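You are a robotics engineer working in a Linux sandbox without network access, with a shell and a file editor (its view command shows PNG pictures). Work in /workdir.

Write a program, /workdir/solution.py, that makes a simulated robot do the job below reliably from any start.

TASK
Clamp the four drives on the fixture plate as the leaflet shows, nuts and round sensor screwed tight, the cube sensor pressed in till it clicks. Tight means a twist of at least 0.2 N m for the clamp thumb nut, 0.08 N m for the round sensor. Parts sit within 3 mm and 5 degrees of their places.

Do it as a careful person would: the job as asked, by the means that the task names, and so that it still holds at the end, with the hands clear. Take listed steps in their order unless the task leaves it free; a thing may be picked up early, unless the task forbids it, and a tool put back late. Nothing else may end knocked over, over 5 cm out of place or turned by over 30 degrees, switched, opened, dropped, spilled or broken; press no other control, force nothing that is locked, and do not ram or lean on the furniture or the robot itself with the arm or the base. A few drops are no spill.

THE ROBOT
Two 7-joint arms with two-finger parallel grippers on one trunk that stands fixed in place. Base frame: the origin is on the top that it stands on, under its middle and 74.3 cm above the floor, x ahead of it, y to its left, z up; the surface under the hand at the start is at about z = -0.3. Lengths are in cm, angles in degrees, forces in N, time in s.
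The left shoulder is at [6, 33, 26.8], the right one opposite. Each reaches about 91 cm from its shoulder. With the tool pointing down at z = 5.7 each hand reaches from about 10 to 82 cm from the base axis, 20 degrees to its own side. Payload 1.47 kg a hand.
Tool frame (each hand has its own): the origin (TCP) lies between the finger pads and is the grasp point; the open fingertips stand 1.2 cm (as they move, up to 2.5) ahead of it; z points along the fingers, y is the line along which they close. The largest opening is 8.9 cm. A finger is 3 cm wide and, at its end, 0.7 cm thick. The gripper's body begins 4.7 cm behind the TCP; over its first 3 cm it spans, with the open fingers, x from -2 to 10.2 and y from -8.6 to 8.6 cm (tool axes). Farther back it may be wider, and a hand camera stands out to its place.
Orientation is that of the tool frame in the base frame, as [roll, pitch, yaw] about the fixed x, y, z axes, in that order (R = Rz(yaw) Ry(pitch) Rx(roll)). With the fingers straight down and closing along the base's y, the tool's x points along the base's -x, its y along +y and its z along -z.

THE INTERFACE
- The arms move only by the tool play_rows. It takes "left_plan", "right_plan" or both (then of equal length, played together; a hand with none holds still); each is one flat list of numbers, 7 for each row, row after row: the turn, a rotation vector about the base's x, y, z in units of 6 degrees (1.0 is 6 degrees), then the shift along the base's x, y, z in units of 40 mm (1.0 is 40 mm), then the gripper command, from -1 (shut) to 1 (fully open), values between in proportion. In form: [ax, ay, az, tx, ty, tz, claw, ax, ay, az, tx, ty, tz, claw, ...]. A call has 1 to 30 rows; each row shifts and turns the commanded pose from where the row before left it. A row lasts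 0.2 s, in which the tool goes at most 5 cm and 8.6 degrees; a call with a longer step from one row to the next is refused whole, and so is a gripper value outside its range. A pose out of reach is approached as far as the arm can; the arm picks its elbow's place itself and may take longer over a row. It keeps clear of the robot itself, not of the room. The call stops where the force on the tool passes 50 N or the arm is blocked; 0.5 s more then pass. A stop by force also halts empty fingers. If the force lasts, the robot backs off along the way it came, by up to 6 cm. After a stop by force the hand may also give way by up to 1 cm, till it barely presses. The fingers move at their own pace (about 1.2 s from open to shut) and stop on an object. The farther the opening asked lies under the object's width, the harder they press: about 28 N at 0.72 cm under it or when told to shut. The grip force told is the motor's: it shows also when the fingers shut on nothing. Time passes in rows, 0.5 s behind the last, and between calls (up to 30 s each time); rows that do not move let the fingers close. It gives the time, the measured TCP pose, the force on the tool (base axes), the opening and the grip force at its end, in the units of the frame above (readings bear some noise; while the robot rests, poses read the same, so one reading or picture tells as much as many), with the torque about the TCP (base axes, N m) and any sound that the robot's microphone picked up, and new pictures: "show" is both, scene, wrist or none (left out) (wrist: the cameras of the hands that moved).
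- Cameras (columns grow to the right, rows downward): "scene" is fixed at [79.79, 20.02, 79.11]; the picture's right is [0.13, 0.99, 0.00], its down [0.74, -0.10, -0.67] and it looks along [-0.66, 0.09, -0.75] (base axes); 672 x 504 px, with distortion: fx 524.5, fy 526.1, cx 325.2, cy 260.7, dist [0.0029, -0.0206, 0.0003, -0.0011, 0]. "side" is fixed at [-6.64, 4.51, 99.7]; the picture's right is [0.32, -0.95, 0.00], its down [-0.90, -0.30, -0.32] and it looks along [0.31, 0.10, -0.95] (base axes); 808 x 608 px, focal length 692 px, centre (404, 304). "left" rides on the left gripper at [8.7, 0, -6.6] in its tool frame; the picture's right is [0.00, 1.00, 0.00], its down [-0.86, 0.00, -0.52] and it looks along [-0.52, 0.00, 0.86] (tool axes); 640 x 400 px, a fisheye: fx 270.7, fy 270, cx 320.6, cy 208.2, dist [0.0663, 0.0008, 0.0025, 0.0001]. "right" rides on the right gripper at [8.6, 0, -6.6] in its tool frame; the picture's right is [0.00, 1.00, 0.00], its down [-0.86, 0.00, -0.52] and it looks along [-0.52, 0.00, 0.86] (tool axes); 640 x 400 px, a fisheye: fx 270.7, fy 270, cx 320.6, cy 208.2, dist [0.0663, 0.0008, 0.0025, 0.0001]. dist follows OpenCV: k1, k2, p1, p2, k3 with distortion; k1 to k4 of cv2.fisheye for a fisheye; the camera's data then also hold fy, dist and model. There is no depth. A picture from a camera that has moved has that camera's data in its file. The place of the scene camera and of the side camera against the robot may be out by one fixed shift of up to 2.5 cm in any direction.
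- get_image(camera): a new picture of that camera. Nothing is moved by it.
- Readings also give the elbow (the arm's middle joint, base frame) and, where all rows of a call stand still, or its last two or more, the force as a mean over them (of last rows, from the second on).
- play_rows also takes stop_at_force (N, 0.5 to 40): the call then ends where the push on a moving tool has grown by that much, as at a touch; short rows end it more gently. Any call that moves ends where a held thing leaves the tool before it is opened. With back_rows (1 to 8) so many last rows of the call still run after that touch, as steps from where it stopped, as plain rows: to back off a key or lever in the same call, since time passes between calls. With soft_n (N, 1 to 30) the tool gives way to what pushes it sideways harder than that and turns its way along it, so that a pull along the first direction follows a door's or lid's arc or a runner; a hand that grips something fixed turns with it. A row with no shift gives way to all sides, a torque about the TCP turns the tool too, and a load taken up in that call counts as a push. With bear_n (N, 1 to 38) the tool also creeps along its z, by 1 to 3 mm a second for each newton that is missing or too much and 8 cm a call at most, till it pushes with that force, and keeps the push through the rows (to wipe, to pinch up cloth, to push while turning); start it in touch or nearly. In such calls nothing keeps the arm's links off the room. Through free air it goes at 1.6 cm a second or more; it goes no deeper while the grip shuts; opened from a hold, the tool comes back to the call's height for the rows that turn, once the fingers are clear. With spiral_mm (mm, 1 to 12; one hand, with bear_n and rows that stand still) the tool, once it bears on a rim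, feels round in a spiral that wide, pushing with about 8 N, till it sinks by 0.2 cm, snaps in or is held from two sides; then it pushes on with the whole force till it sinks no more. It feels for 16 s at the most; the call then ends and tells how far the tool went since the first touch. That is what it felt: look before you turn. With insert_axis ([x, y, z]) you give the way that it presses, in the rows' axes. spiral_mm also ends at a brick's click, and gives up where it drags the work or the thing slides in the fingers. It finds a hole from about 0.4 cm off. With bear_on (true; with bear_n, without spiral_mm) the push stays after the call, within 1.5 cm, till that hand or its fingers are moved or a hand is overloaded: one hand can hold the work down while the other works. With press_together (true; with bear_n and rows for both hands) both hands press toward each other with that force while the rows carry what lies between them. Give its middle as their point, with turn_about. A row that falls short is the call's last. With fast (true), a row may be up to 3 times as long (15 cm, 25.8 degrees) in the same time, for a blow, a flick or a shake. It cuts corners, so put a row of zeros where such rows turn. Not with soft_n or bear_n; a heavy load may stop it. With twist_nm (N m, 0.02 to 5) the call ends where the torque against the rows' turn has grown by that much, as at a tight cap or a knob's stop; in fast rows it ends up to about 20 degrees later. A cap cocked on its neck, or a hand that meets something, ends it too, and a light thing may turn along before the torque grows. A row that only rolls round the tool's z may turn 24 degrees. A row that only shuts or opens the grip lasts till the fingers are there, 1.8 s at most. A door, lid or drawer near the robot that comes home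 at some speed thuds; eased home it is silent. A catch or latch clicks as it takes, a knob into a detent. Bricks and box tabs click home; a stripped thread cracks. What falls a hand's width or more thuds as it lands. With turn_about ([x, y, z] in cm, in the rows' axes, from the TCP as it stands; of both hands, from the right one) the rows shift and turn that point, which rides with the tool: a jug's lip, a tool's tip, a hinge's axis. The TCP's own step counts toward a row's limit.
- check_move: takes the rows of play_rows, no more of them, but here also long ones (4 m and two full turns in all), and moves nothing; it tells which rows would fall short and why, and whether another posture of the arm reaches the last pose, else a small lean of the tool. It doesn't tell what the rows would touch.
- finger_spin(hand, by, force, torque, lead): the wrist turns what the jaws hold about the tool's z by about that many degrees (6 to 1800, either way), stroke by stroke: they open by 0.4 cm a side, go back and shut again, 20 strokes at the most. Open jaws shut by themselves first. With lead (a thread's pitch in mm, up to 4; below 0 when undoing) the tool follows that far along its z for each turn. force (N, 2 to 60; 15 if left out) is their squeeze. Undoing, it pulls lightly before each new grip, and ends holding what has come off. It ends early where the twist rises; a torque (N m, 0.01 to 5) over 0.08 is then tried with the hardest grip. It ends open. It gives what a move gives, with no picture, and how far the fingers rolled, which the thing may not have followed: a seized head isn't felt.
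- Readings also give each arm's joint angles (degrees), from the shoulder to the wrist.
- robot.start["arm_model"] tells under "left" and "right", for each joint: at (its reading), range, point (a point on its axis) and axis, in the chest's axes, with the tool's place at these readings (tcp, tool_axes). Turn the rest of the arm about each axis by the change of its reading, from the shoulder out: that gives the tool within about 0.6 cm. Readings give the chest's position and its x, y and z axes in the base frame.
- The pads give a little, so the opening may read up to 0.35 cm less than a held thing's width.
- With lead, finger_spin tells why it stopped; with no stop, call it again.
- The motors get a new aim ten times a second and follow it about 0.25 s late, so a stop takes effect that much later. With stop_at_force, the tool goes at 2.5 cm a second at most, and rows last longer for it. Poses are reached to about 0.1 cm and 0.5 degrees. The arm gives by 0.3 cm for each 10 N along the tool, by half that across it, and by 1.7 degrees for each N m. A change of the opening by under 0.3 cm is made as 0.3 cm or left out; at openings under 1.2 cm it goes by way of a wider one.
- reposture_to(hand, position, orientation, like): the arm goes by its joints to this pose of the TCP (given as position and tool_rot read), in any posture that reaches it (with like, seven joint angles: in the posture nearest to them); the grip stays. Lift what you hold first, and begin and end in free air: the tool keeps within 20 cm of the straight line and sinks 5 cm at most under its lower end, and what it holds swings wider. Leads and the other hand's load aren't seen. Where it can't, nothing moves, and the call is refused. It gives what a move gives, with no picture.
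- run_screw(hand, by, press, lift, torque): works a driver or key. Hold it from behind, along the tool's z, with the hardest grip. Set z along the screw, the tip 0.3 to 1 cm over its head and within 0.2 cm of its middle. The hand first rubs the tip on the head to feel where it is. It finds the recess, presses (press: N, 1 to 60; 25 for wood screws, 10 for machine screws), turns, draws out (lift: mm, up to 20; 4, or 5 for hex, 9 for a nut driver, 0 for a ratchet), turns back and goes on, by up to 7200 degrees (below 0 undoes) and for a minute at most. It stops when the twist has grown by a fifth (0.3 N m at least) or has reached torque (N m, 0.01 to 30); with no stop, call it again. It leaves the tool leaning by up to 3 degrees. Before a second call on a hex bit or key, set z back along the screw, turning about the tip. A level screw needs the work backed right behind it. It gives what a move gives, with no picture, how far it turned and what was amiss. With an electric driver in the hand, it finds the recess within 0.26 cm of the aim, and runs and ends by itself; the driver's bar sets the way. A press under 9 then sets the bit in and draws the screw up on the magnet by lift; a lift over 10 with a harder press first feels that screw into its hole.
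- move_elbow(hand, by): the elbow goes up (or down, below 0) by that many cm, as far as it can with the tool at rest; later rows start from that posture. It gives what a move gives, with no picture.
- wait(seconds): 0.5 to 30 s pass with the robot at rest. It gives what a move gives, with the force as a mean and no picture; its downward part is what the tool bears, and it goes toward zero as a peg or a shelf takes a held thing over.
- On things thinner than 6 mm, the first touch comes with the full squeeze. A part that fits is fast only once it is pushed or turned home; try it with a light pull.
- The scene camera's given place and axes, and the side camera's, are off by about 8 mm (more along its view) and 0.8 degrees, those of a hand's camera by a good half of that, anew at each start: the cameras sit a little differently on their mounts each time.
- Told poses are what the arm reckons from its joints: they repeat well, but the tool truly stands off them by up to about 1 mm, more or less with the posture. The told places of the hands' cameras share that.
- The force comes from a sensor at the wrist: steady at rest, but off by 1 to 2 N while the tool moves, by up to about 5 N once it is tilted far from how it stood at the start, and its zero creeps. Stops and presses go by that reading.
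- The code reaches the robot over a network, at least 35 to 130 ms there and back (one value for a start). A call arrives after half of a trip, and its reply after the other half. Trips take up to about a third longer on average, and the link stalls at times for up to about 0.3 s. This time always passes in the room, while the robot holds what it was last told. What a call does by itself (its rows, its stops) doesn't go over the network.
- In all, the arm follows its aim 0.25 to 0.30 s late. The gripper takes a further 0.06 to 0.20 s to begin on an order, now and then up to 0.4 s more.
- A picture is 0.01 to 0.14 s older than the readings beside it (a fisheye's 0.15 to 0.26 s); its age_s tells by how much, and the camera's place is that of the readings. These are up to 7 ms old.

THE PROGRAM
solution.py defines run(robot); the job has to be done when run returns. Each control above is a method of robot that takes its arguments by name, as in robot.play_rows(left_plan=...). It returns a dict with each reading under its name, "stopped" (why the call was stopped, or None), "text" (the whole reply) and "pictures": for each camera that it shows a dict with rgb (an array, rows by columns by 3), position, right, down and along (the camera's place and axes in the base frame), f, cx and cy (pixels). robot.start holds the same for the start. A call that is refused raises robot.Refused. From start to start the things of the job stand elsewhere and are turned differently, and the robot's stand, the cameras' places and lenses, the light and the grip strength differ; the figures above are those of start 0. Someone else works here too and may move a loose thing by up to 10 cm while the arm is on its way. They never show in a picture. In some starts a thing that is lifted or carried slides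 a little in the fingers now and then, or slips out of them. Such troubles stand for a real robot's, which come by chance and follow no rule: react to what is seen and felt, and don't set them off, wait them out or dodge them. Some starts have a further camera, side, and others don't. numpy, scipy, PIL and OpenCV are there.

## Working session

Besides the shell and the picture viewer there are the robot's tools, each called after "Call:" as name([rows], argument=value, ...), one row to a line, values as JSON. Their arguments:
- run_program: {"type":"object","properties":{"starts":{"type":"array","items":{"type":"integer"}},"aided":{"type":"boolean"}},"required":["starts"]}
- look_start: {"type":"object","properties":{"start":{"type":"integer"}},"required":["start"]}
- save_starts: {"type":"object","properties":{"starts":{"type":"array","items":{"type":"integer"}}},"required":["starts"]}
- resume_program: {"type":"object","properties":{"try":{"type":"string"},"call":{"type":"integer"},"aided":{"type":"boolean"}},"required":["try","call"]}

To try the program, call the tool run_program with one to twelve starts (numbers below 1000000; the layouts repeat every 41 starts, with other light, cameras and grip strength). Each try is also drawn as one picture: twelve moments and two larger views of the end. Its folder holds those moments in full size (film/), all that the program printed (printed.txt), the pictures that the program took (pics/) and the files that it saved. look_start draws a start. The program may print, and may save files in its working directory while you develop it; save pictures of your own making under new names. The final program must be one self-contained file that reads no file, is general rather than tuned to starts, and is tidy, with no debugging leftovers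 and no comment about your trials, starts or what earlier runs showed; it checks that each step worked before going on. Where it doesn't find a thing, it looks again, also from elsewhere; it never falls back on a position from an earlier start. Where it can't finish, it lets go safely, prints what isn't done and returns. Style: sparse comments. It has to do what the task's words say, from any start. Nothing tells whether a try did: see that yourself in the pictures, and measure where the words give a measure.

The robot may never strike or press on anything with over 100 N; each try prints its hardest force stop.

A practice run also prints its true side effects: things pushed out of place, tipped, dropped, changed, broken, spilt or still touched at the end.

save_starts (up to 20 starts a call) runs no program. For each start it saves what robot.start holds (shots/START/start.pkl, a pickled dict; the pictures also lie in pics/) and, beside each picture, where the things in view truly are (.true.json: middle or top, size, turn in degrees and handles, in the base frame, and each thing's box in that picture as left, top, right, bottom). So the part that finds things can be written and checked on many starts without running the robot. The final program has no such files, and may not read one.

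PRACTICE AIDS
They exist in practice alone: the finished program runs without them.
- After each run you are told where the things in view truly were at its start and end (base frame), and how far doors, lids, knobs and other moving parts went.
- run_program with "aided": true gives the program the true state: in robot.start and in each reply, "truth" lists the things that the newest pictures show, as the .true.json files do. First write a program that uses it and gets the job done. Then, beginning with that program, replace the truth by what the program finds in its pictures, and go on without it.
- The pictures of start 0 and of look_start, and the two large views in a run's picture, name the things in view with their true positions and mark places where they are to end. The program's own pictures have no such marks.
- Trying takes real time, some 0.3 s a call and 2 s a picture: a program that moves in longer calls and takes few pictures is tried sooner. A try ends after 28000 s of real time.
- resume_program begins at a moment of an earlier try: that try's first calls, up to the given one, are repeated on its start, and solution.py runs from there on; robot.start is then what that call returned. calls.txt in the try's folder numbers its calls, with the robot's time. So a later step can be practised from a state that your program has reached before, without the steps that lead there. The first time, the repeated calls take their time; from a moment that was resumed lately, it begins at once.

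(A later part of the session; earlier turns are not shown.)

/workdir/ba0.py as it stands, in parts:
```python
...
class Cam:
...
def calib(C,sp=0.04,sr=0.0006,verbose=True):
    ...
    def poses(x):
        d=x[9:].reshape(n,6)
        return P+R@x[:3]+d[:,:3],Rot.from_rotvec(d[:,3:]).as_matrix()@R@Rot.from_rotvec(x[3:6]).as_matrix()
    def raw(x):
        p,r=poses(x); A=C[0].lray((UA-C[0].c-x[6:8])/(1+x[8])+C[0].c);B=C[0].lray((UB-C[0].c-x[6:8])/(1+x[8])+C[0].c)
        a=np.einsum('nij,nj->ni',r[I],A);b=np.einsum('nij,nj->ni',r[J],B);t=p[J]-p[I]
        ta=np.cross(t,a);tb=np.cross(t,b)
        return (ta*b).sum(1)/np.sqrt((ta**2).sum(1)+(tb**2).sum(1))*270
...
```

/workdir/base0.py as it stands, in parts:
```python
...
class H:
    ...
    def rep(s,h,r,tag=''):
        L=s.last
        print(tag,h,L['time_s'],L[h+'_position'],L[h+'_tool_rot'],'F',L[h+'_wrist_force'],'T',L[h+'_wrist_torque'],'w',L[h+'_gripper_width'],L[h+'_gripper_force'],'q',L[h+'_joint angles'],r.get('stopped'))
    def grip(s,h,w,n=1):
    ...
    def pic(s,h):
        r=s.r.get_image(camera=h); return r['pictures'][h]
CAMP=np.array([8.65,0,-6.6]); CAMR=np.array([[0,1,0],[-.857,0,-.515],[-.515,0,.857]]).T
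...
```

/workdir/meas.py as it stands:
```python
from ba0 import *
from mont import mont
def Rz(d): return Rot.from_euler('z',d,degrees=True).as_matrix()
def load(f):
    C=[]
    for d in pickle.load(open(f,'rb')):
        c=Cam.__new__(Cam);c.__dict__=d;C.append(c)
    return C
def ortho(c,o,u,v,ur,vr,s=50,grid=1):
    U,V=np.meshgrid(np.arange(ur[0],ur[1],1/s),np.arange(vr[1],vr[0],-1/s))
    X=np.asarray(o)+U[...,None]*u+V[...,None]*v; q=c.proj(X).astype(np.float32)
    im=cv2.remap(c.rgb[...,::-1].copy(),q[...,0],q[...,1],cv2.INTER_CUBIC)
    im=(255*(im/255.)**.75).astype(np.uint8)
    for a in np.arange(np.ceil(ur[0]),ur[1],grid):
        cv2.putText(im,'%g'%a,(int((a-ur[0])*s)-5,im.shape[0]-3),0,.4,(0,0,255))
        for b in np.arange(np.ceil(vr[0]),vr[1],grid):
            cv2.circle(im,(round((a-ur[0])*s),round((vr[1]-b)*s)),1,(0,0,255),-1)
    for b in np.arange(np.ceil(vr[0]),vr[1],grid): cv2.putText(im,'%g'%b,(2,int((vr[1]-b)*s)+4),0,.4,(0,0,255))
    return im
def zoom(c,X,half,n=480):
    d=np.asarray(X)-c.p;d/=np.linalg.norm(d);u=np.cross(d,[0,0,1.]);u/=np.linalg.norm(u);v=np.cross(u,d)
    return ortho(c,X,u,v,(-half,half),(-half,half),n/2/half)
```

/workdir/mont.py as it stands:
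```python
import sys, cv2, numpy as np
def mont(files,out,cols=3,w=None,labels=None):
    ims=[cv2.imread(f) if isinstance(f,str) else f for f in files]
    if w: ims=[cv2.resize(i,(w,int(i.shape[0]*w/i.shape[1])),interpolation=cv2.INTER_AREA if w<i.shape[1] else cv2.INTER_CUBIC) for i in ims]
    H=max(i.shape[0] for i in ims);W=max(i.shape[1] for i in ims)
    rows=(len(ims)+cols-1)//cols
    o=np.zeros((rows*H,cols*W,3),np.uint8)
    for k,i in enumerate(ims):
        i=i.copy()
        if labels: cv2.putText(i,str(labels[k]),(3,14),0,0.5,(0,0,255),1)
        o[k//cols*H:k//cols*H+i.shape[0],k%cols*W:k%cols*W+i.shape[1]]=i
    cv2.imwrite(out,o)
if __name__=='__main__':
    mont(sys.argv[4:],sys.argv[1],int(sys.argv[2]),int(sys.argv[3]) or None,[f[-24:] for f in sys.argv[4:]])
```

View /workdir/v/a.png

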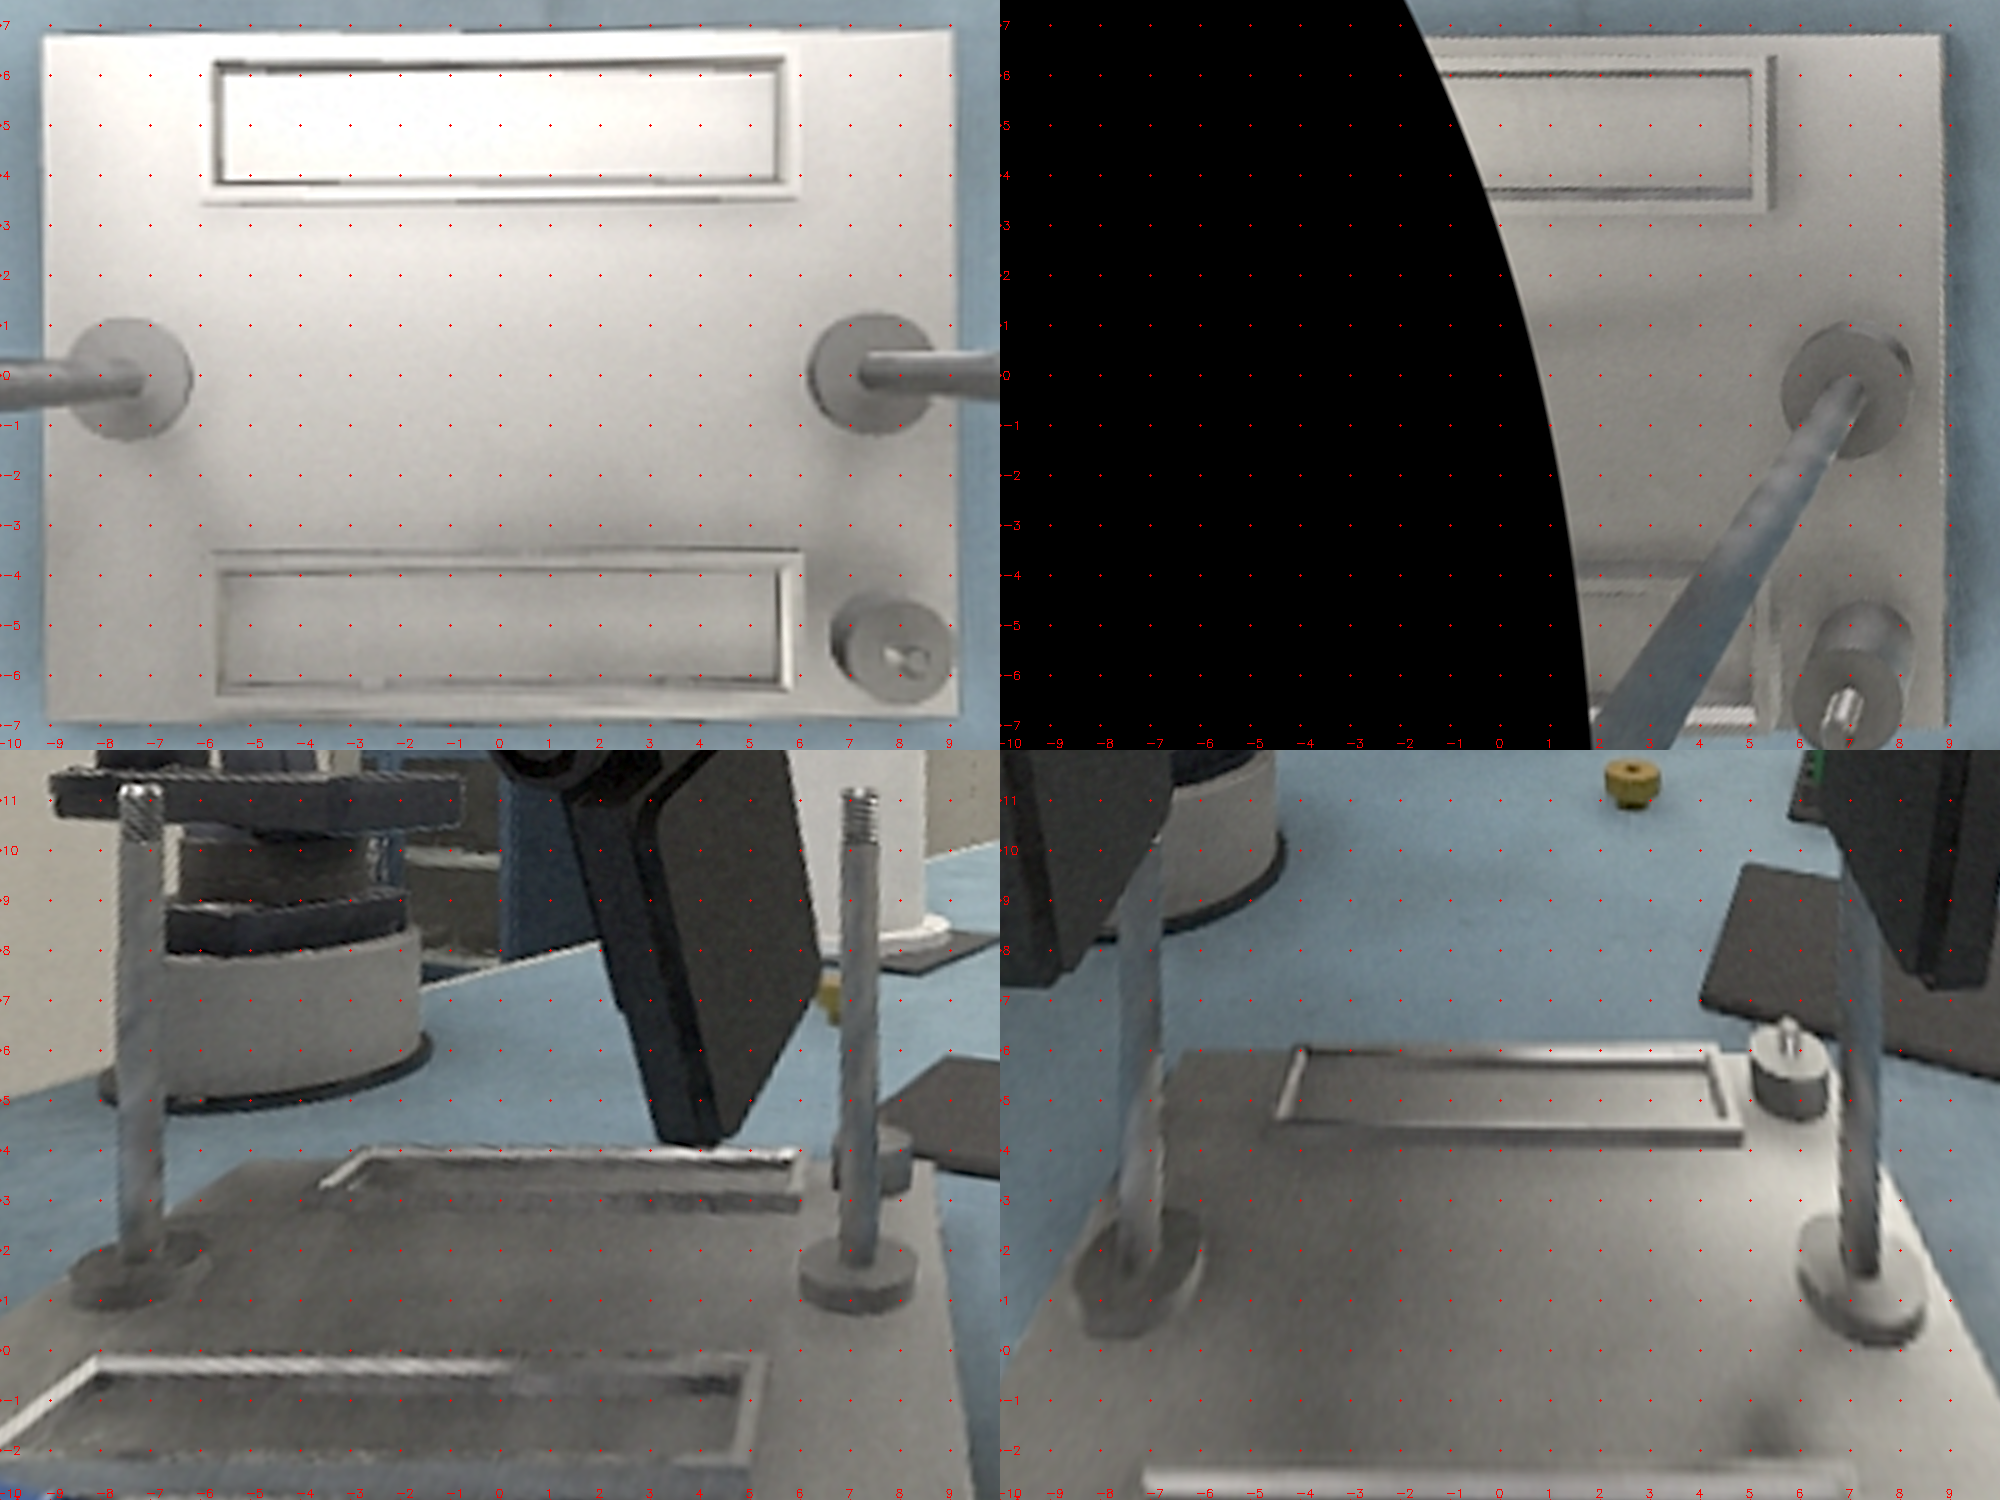

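View /workdir/v/b.png

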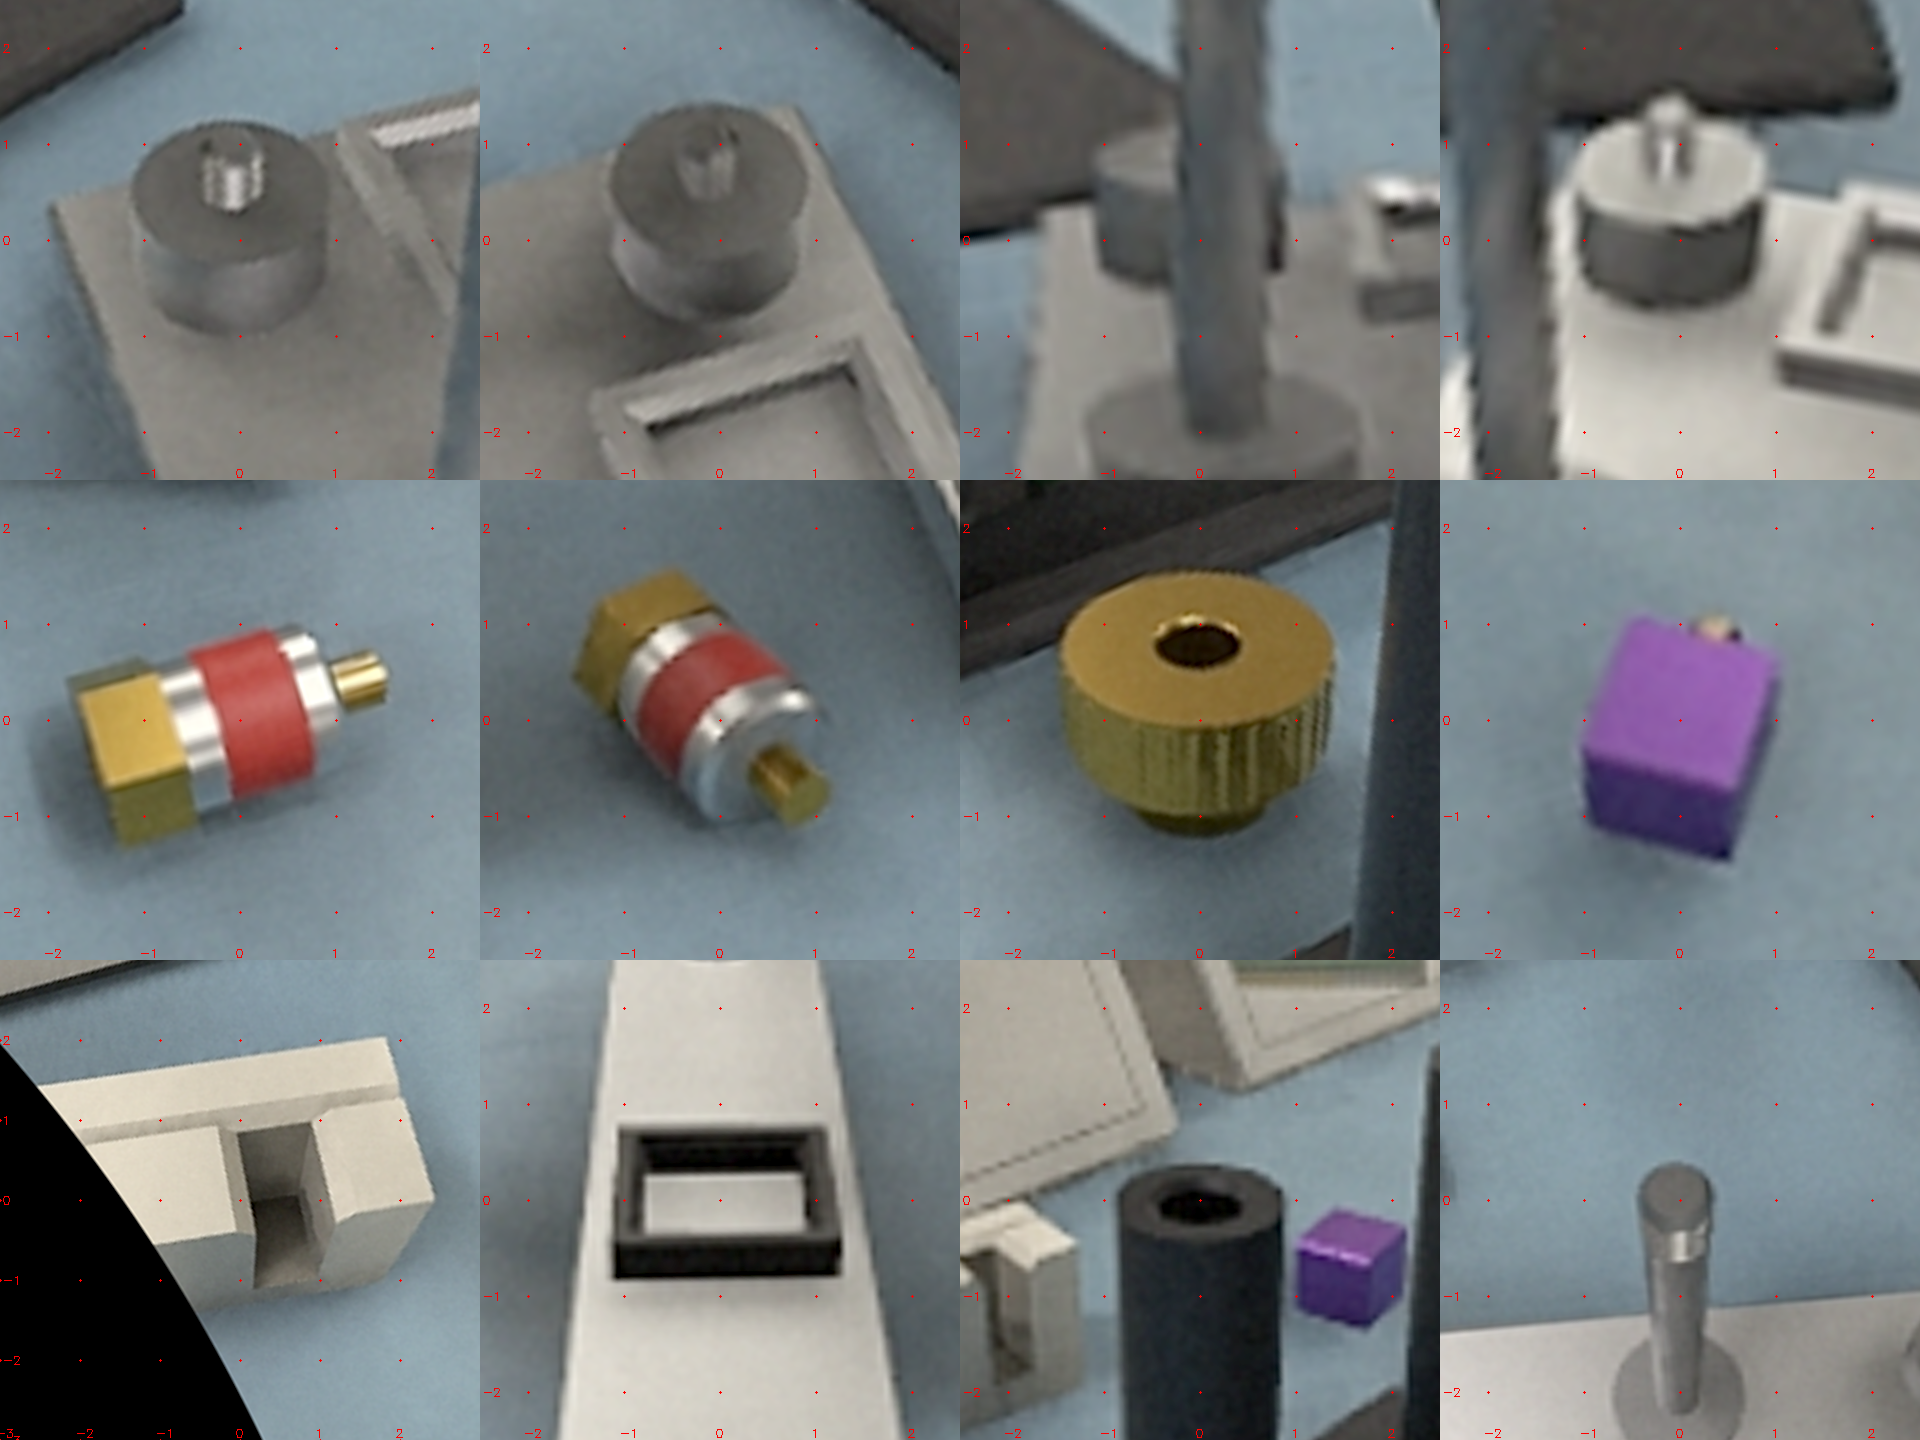

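```bash
cd /workdir && python3 -c "
from meas import *
C=load('cams1.pkl');z=-.42
R=Rz(-80);o=np.array([49.6,24.7,z])
a=[ortho(C[11],o+[0,0,3],R[:,0],R[:,1],(-6,6),(-2,2),80),ortho(C[13],o+[0,0,3],R[:,0],R[:,1],(-6,6),(-2,2),80)]
R=Rz(75);o=np.array([47,-5.6,z])
a+=[ortho(C[23],o+R[:,1],R[:,0],R[:,2],(-6,6),(-.5,3.5),80)]
R=Rz(-95);o=np.array([41.9,7.8,z])
a+=[ortho(C[14],o+[0,0,1.2],R[:,0],R[:,1],(-2.5,9.5),(-2,2),80)]
R=Rz(-99);o=np.array([30.2,27.2,z])
a+=[ortho(C[20],o+[0,0,7.6],R[:,0],R[:,1],(-6,6),(2,6),80),ortho(C[13],o+R[:,1]*6,R[:,0],R[:,2],(-6,6),(-.5,3.5),80)]
R=Rz(-95);o=np.array([41.9,7.8,z])
a+=[ortho(C[23],o-R[:,1]*1.5,R[:,0],R[:,2],(-2.5,9.5),(-1,3),80)]
R=Rz(-99);o=np.array([30.2,27.2,z])
a+=[ortho(C[13],o+R[:,1]*5,R[:,0],R[:,2],(-6,6),(4,8),80)]
mont(a,'v/a.png',2)
D=pickle.load(open('runs/005_start1/cap.pkl','rb'))
d=D[26];R=Rot.from_euler('xyz',d['read']['left_tool_rot'],degrees=True).as_matrix();t=np.array(d['read']['left_position'])
a=[ortho(Cam(D[i]['pic']),t+R[:,0]*1.5,R[:,1],R[:,2],(-3,9),(-9,3),50) for i in (26,32,38)]
def tc(i):
    c=Cam(D[i]['pic']);c.R=Rot.from_euler('xyz',[-31.093,-.033,89.959],degrees=True).as_matrix();c.p=np.array([8.646,.063,-6.446])+c.R@[.305,-.136,-.228];c.R=c.R@Rot.from_rotvec([-.768,-.221,-.253],degrees=True).as_matrix();c.c=c.c+[-.88,-.06];return c
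E=np.eye(3)
for i,y in ((27,4.435),(27,-4.435),(31,2)):
    c=tc(i);c.rgb=np.clip(c.rgb*2.5,0,255).astype(np.uint8);a.append(ortho(c,[0,y,0],E[0],E[2],(-3,3),(-3,3),100))
mont(a,'v/b.png',3)
"
```

```text
(no output)
```

View /workdir/v/a.png

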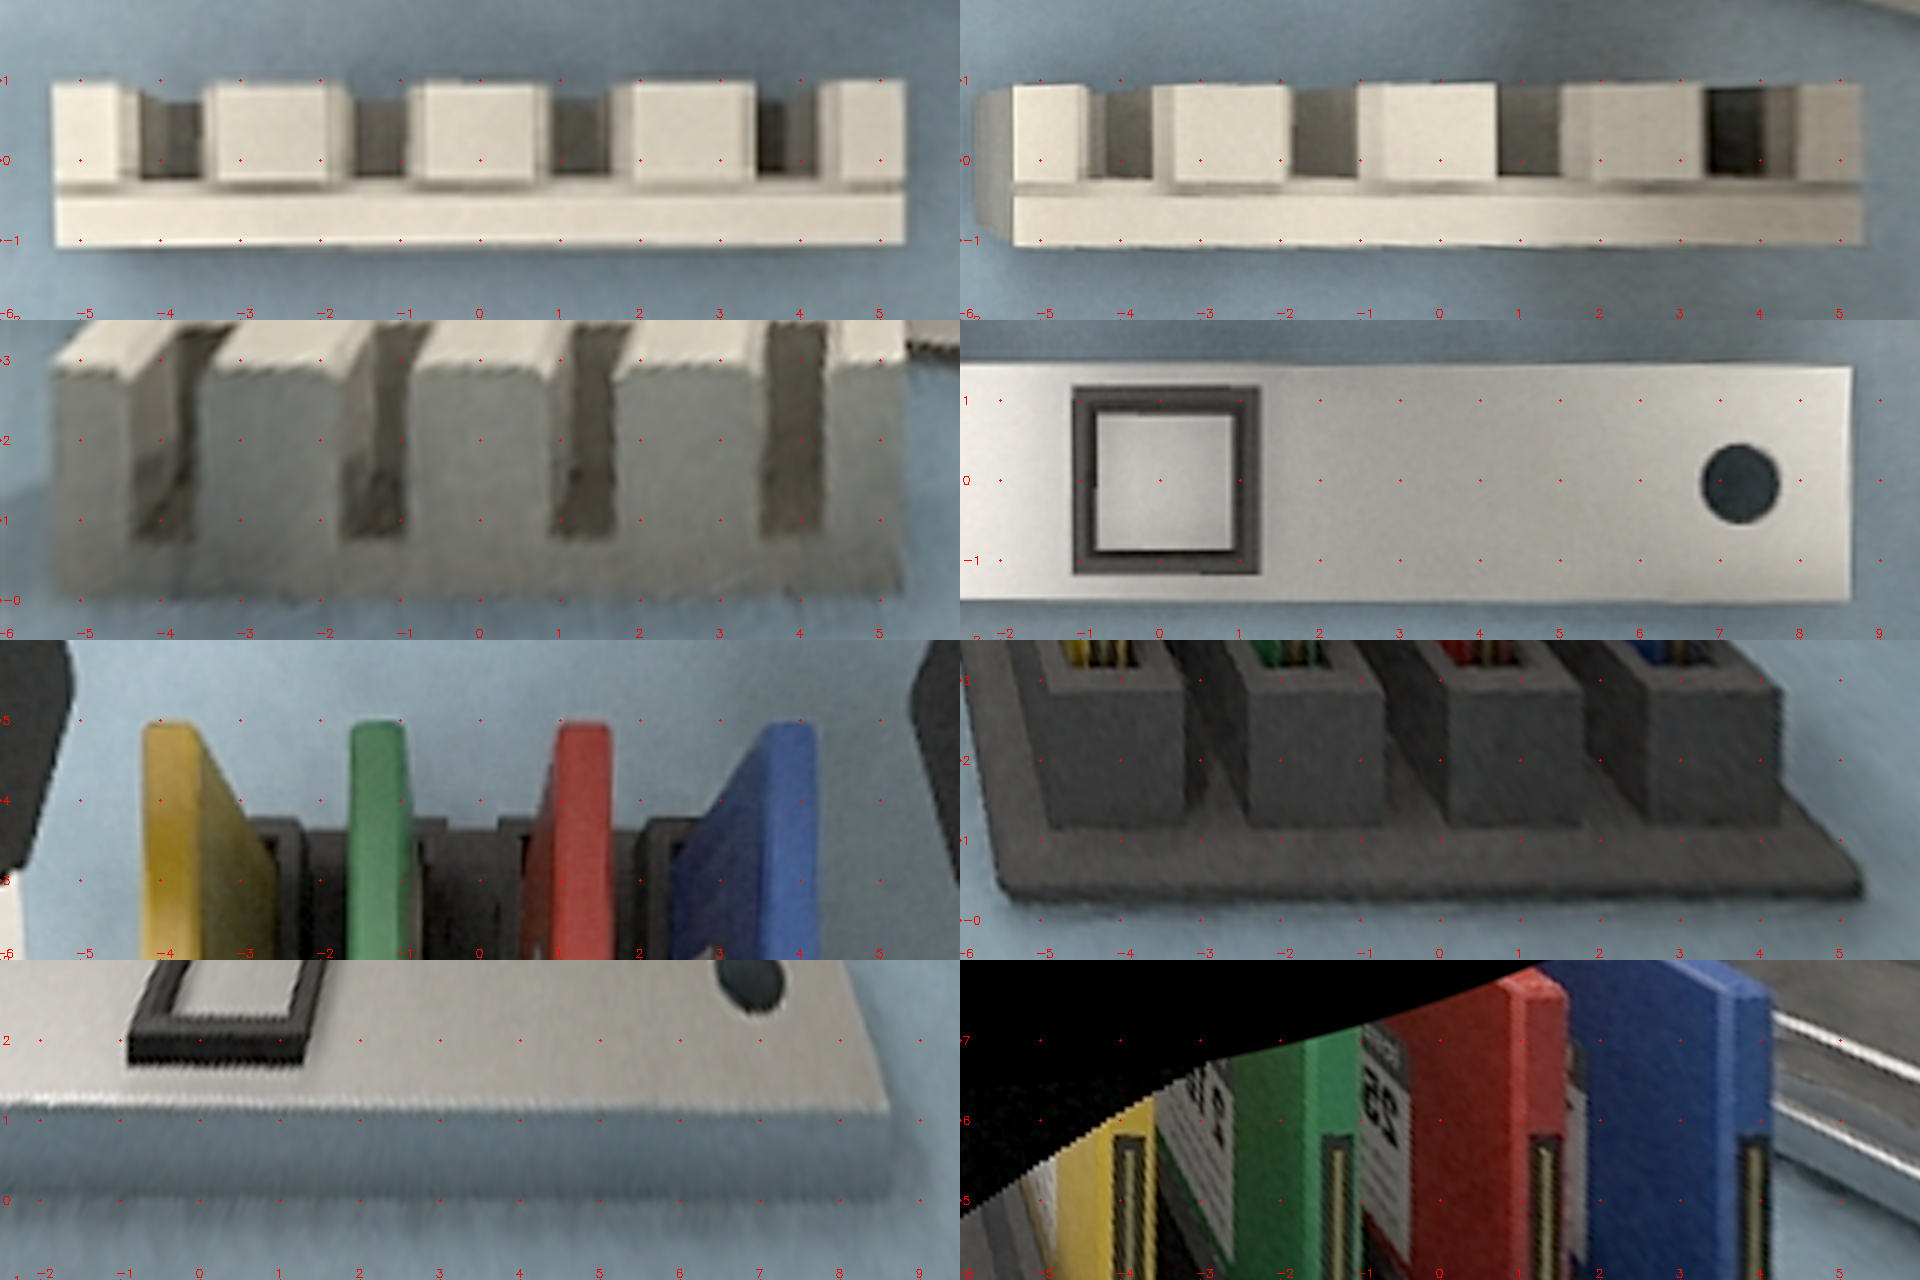

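View /workdir/v/b.png

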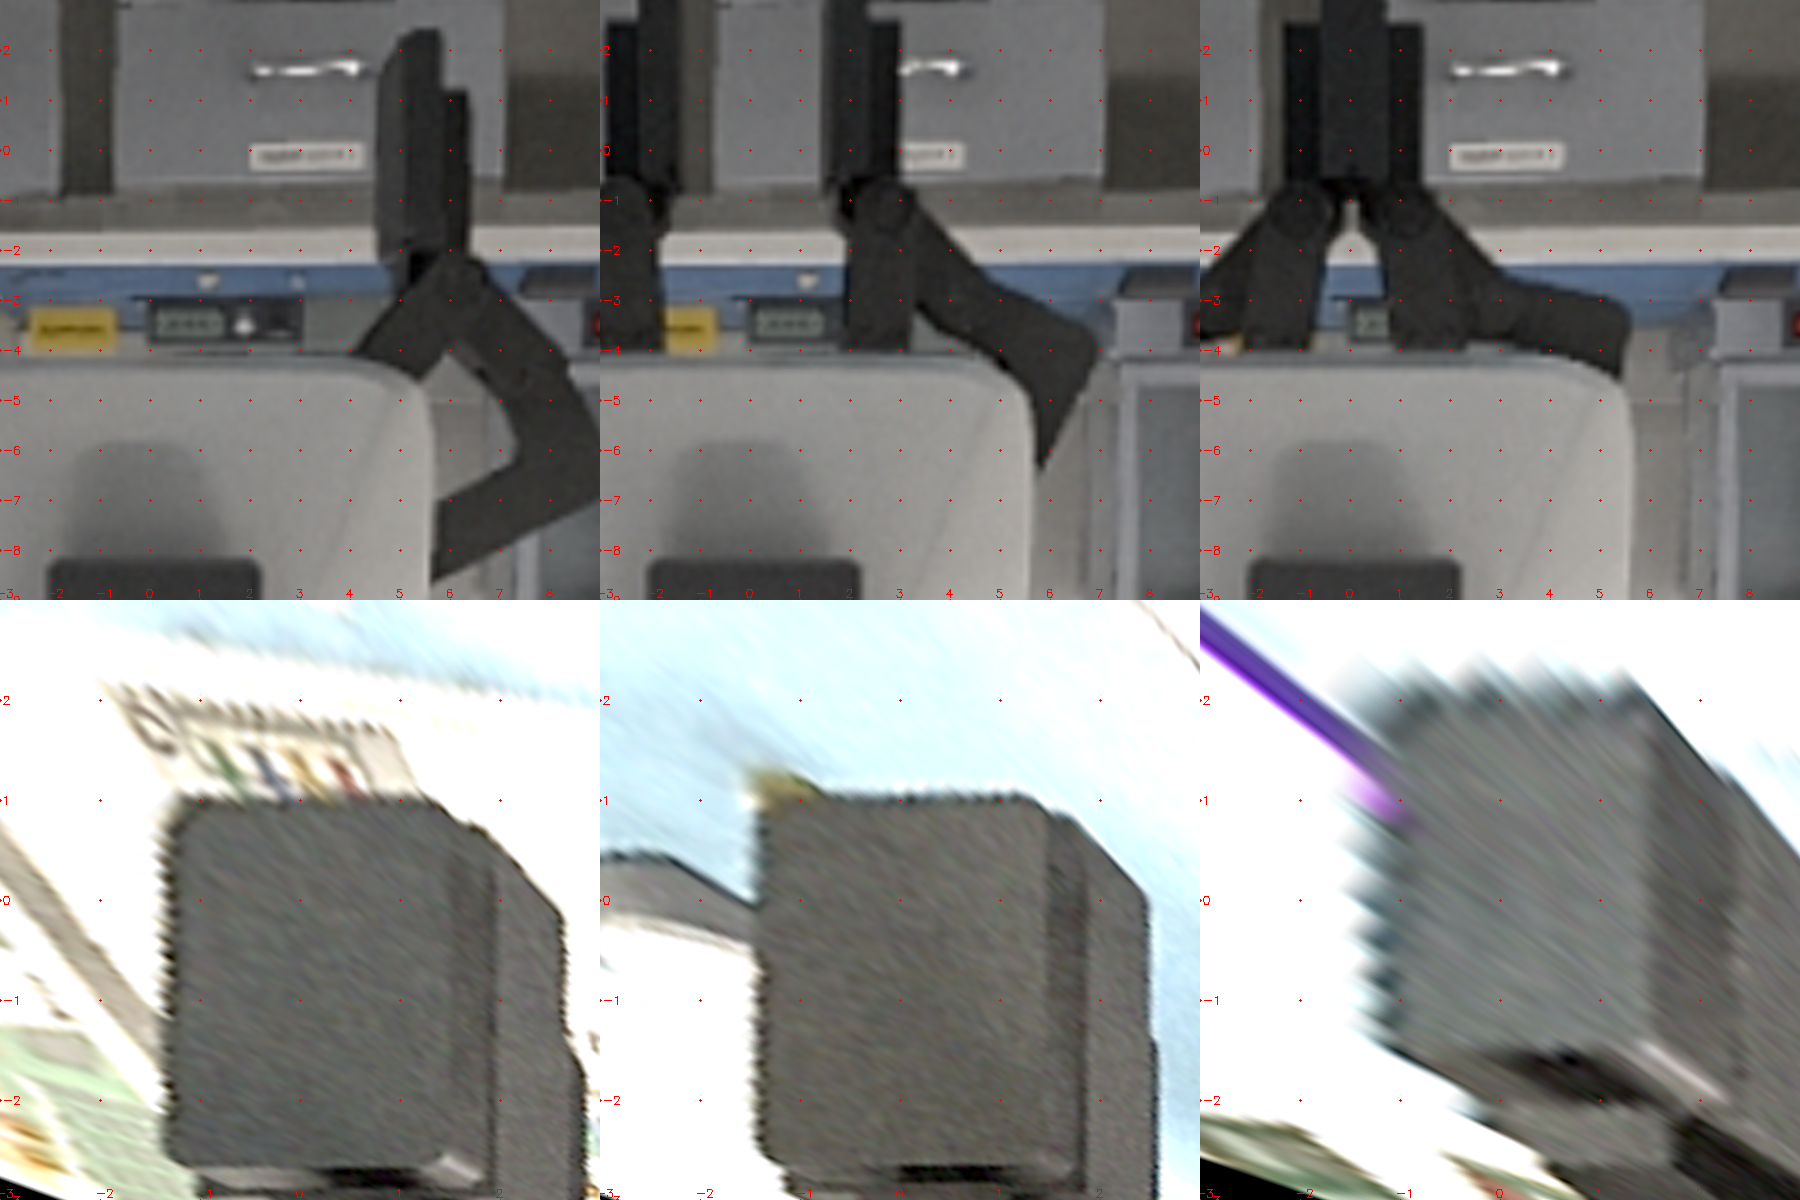

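```bash
cd /workdir && mkdir -p src && cat > src/a_geom.py <<'E'
"""Builds the drive fixture: round sensor, combs, drives, sleeves, bar, nuts, cube sensor.

Lengths are in cm. A pose is a 4 x 4 matrix in the base frame unless it says otherwise.
"""
import itertools

import cv2
import numpy as np
from scipy import ndimage
from scipy.spatial.transform import Rotation

X, Y, Z = np.eye(3)
HANDS = ("left", "right")


# ---------------------------------------------------------------- geometry

def unit(v):
    v = np.asarray(v, float)
    return v / (np.linalg.norm(v, axis=-1, keepdims=True) + 1e-12)


def norm(v):
    return np.linalg.norm(v, axis=-1)


def pose(p=(0, 0, 0), R=np.eye(3)):
    T = np.eye(4)
    T[:3, :3], T[:3, 3] = R, p
    return T


def shift(x=0.0, y=0.0, z=0.0):
    return pose((x, y, z))


def turn(axis, degrees):
    return pose(R=Rotation.from_rotvec(unit(axis) * np.radians(degrees)).as_matrix())


def flat(x, y, z, yaw):
    return shift(x, y, z) @ turn(Z, yaw)


def inv(T):
    return pose(-T[:3, :3].T @ T[:3, 3], T[:3, :3].T)


def apply(T, P):
    return np.asarray(P, float) @ T[:3, :3].T + T[:3, 3]


def about(point, T):
    return pose(point) @ T @ pose(-np.asarray(point))


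def twist(x):
    return pose(x[:3], Rotation.from_rotvec(x[3:6]).as_matrix())


def untwist(T):
    return np.r_[T[:3, 3], Rotation.from_matrix(T[:3, :3]).as_rotvec()]


def yaw_of(T):
    return np.degrees(np.arctan2(T[1, 0], T[0, 0]))


def tilt_of(T):
    return np.degrees(np.arccos(np.clip(T[2, 2], -1, 1)))


def wrap(degrees, period=360.0):
    return (degrees + period / 2) % period - period / 2


def gap(A, B):
    """Distance and angle between two poses."""
    x = untwist(inv(A) @ B)
    return norm(x[:3]), np.degrees(norm(x[3:]))


def blend(A, B, share):
    return A @ twist(untwist(inv(A) @ B) * share)


DOWN = turn(Y, 180)
E
cat > src/b_arm.py <<'E'
from a_geom import *  #dev


# ---------------------------------------------------------------- arm model

def spin(axis, angles):
    """Rotation matrices about a coordinate axis (1 is y, 2 is z)."""
    c, s = np.cos(angles), np.sin(angles)
    R = np.zeros(np.shape(angles) + (3, 3))
    i, j = (axis + 1) % 3, (axis + 2) % 3
    R[..., axis, axis], R[..., i, i], R[..., j, j], R[..., j, i], R[..., i, j] = 1, c, c, s, -s
    return R


def beads(a, b, radius, count):
    return np.c_[np.linspace(a, b, count), np.full(count, radius)]


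# Spheres (x, y, z, radius) that wrap each link, from its joint, with all joints at zero.
LINK_SPHERES = {
    0: beads((0, 0, 0), (0, 2.5, 0), 5.0, 2),
    1: np.r_[beads((0, 6.5, 0), (0, 6.0, 9), 4.9, 3), beads((0, 3.5, 13), (0, 0, 18), 4.8, 2)],
    2: beads((0, 0, 21), (5.25, -2, 0 + 29.3), 4.8, 3) - [0, 0, 29.3, 0],
    3: np.r_[beads((0, -5, 0), (-6, -4.5, 7), 4.7, 3), beads((-7.5, -2.5, 11), (-7.75, 0, 16), 4.3, 2)],
    4: np.r_[beads((0, 0, -15), (0, 2, -11), 4.2, 2), beads((0, 4.5, -7), (0, 5, 0), 4.0, 3)],
    5: np.r_[beads((0, 0, 0), (-7.6, 0, -0.5), 4.8, 3), beads((-7.6, 0, 3), (-7.6, 0, 8), 4.3, 2)],
}
HAND_SPHERES = np.array([[0, 0, -13, 4.4], [0, 2, -9, 4.0], [0, -2, -9, 4.0], [8.7, 0, -8.2, 2.5],
                         [0, 5.5, -6, 2.4], [0, -5.5, -6, 2.4], [0, 0, -1, 3.2]])


class Arm:
    """Forward and inverse kinematics of one arm, from the model that the robot tells."""

    def __init__(self, model, chest):
        P, A = np.array(model["point"], float), unit(model["axis"])
        tool = pose(model["tcp"], np.array(model["tool_axes"]).T)
        for i, angle in enumerate(model["at"]):
            back = about(P[i], turn(A[i], -angle))
            P[i + 1:], A[i + 1:], tool = apply(back, P[i + 1:]), A[i + 1:] @ back[:3, :3].T, back @ tool
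        self.axis = np.abs(A).argmax(1)
        self.sign = np.sign(A[np.arange(7), self.axis])
        self.shoulder = P[0] + chest
        self.offsets = np.diff(np.r_[P, [tool[:3, 3]]], axis=0) * [1, 0, 1]
        self.tool = np.round(tool[:3, :3])
        self.low, self.high = np.array(model["range"], float).T

    def frames(self, Q):
        Q = np.radians(np.atleast_2d(Q)) * self.sign
        R, p = np.eye(3), np.tile(self.shoulder, (len(Q), 1))
        turns, points = [], [p]
        for i in range(7):
            R = R @ spin(self.axis[i], Q[:, i])
            p = p + R @ self.offsets[i]
            turns.append(R)
            points.append(p)
        return turns + [R @ self.tool], points

    def forward(self, q):
        R, p = self.frames(q)
        return pose(p[7][0], R[7][0])

    def spheres(self, Q):
        """Centres, radii and link numbers of the spheres that wrap the arm and its hand."""
        R, p = self.frames(Q)
        sets = {**LINK_SPHERES, 7: HAND_SPHERES}
        centres = [s[:, :3] @ R[k].transpose(0, 2, 1) + p[k][:, None] for k, s in sets.items()]
        return (np.concatenate(centres, 1), np.concatenate([s[:, 3] for s in sets.values()]),
                np.concatenate([np.full(len(s), k) for k, s in sets.items()]))

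    def slack(self, Q):
        return np.minimum(Q - self.low, self.high - Q)

    def solve(self, T, step=6.0):
        """All postures that reach a pose, sampled along the last joint."""
        q7 = np.tile(np.radians(np.arange(self.low[6] + 1, self.high[6], step)), 4)
        side, flip = (np.repeat(v, len(q7) // 4) for v in ([1, 1, -1, -1], [1, -1, 1, -1]))
        R7 = T[:3, :3] @ self.tool.T
        R6 = R7 @ spin(2, -q7)
        reach = T[:3, 3] - R7 @ self.offsets[6] - R6 @ self.offsets[5] - self.shoulder
        upper, fore = self.offsets[1] + self.offsets[2], self.offsets[3]
        with np.errstate(invalid="ignore"):
            bend = np.arccos(((reach ** 2).sum(1) - upper @ upper - fore @ fore) / (2 * norm(upper) * norm(fore)))
            q4 = bend + np.arctan2(upper[0], upper[2]) - np.arctan2(fore[0], fore[2])
            a = upper @ spin(1, q4) + fore
            b = np.einsum("nji,nj->ni", R6, reach)
            q6 = side * np.arccos(a[:, 2] / np.hypot(b[:, 0], b[:, 2])) - np.arctan2(b[:, 0], b[:, 2])
            b = np.einsum("nij,nj->ni", spin(1, q6), b)
            q5 = np.arctan2(a[:, 1], a[:, 0]) - np.arctan2(b[:, 1], b[:, 0])
            R3 = R6 @ spin(1, -q6) @ spin(2, -q5) @ spin(1, -q4)
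            q2 = flip * np.arccos(R3[:, 2, 2])
        q1 = np.arctan2(flip * R3[:, 1, 2], flip * R3[:, 0, 2])
        q3 = np.arctan2(flip * R3[:, 2, 1], -flip * R3[:, 2, 0])
        Q = np.degrees(np.c_[q1, q2, q3, q4, q5, q6, q7]) * self.sign
        Q = wrap(Q[np.isfinite(Q).all(1)])
        return Q[self.slack(Q).min(1) > 0]

    def follow(self, Q, T, rounds=3):
        """The nearest postures that reach a pose close by."""
        Q = np.array(np.atleast_2d(Q), float)
        for _ in range(rounds):
            R, p = self.frames(Q)
            axes = np.stack([R[i][:, :, self.axis[i]] * self.sign[i] for i in range(7)], 1)
            J = np.concatenate([np.cross(axes, p[7][:, None] - np.stack(p[:7], 1)) / 30, axes], 2)
            miss = np.c_[(T[:3, 3] - p[7]) / 30, Rotation.from_matrix(T[:3, :3] @ R[7].transpose(0, 2, 1)).as_rotvec()]
            Q += np.degrees(J @ np.linalg.solve(J.transpose(0, 2, 1) @ J + 1e-4 * np.eye(6), miss[..., None]))[..., 0]
        return Q, norm(miss) < 0.01
E
cat > t1.py <<'E'
import sys;sys.path.insert(0,'src')
from b_arm import *
import pickle,re
from mont import mont
np.set_printoptions(suppress=True,precision=1,linewidth=160)
d=pickle.load(open('shots/1/start.pkl','rb'))
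A={h:Arm(d['arm_model'][h],d['chest position']) for h in HANDS}
prev=None;E=[]
for l in open('runs/005_start1/printed.txt'):
    if not l.startswith('go left'): continue
    v=[np.array(eval(x)) for x in re.findall(r'\[.*?\]',l)]
    T=pose(v[0],Rotation.from_euler('xyz',v[1],degrees=True).as_matrix());q=v[4];a=A['left']
    S=a.solve(T,1);e=np.abs(S-q).max(1).min()
    if prev is not None:
        Q=prev[1]
        for s in np.linspace(0,1,20): Q,_=a.follow(Q,blend(prev[0],T,s))
        E.append([*gap(a.forward(q),T),e,np.abs(q-prev[1]).max(),np.abs(Q[0]-q).max()])
    prev=T,q
print(np.array(E).T[3:]); print(np.array(E).max(0)*10)
ims=[]
for s,cam in ((5,'side'),(9,'side'),(2,'scene'),(16,'scene'),(34,'scene'),(7,'scene')):
    d=pickle.load(open(f'shots/{s}/start.pkl','rb'));c=d['pictures'][cam];im=c['rgb'][...,::-1].copy()
    def pr(P):
        L=(np.array(P,float)-c['position'])@np.c_[c['right'],c['down'],c['along']];return L[:2]/L[2]*c['f']+[c['cx'],c['cy']],c['f']/L[2]
    for h in HANDS:
        C,r,k=A[h].spheres(d[h+'_joint angles'])
        for p,rr,kk in zip(C[0],r,k):
            u,sc=pr(p)
            if sc>0: cv2.circle(im,tuple(u.astype(int)),int(rr*sc),[(0,0,255),(0,200,0),(255,0,0)][kk%3],1)
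    for z in range(0,90,10):
        u,sc=pr([0,0,z])
        if sc>0: cv2.putText(im,'.%d'%z,tuple(u.astype(int)),0,.4,(0,255,255))
    ims.append(im)
mont(ims,'v/a.png',3,660)
E
python3 t1.py
```

```text
[[ 25.2  85.9  87.1   0.1  26.2   9.9  25.6  11.3  10.9   0.1  92.7  18.8  18.7   0.3  89.4   0.1   9.7  14.2  13.6   0.1   0.    0.   82.8  15.9  16.2  74.1
    0.2  20.   12.7  12.7  81.8  12.6  12.2  53.5  28.6  28.4   0.1  72.6  30.7  31.3  86.4   0.1  38.5  25.6  18.4  83.1  23.2  19.9 104.4  30.6  31.1  95.3
    0.1  22.8  18.1  17.5  59.3  17.2  17.4  99.4  31.   31.5 101.    0.2  26.6  20.3  20.3   0.3   0.  103.1  26.3  25.9 103.9   0.2 100.6  19.7  19.7  89.2
   19.6  19.1   0.1   0.    0.1  46.   17.2  16.5   2.5  54.6  79.2]
 [ 19.7   0.4   5.9   0.1   0.2   3.4   0.4   0.6   0.2   0.    0.3   0.1   0.1   0.1   0.3   0.1   1.1   4.    0.    0.    0.    0.    0.7   0.3   0.2   0.2
    0.1   0.7   0.4   0.6   0.6   1.    0.5   1.4   0.1   0.6   0.1   0.1   0.6   0.2  49.6   0.1   4.   11.4   0.1  38.9  15.7   6.4   0.7   0.4   0.2   0.4
    0.1   0.2   0.3   0.3   4.4   0.1   0.1   0.7   1.2   0.1   0.6   0.1   0.6   0.6   0.5   0.1   0.1   0.1   1.    0.4  30.4   0.1   0.2   0.6   1.9  41.1
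    4.4   0.1   0.2   0.2   0.1   0.3   0.1   0.1   0.1   0.6   0.2]]
[   0.9    1.6 2119.5 1044.   496.4]
```

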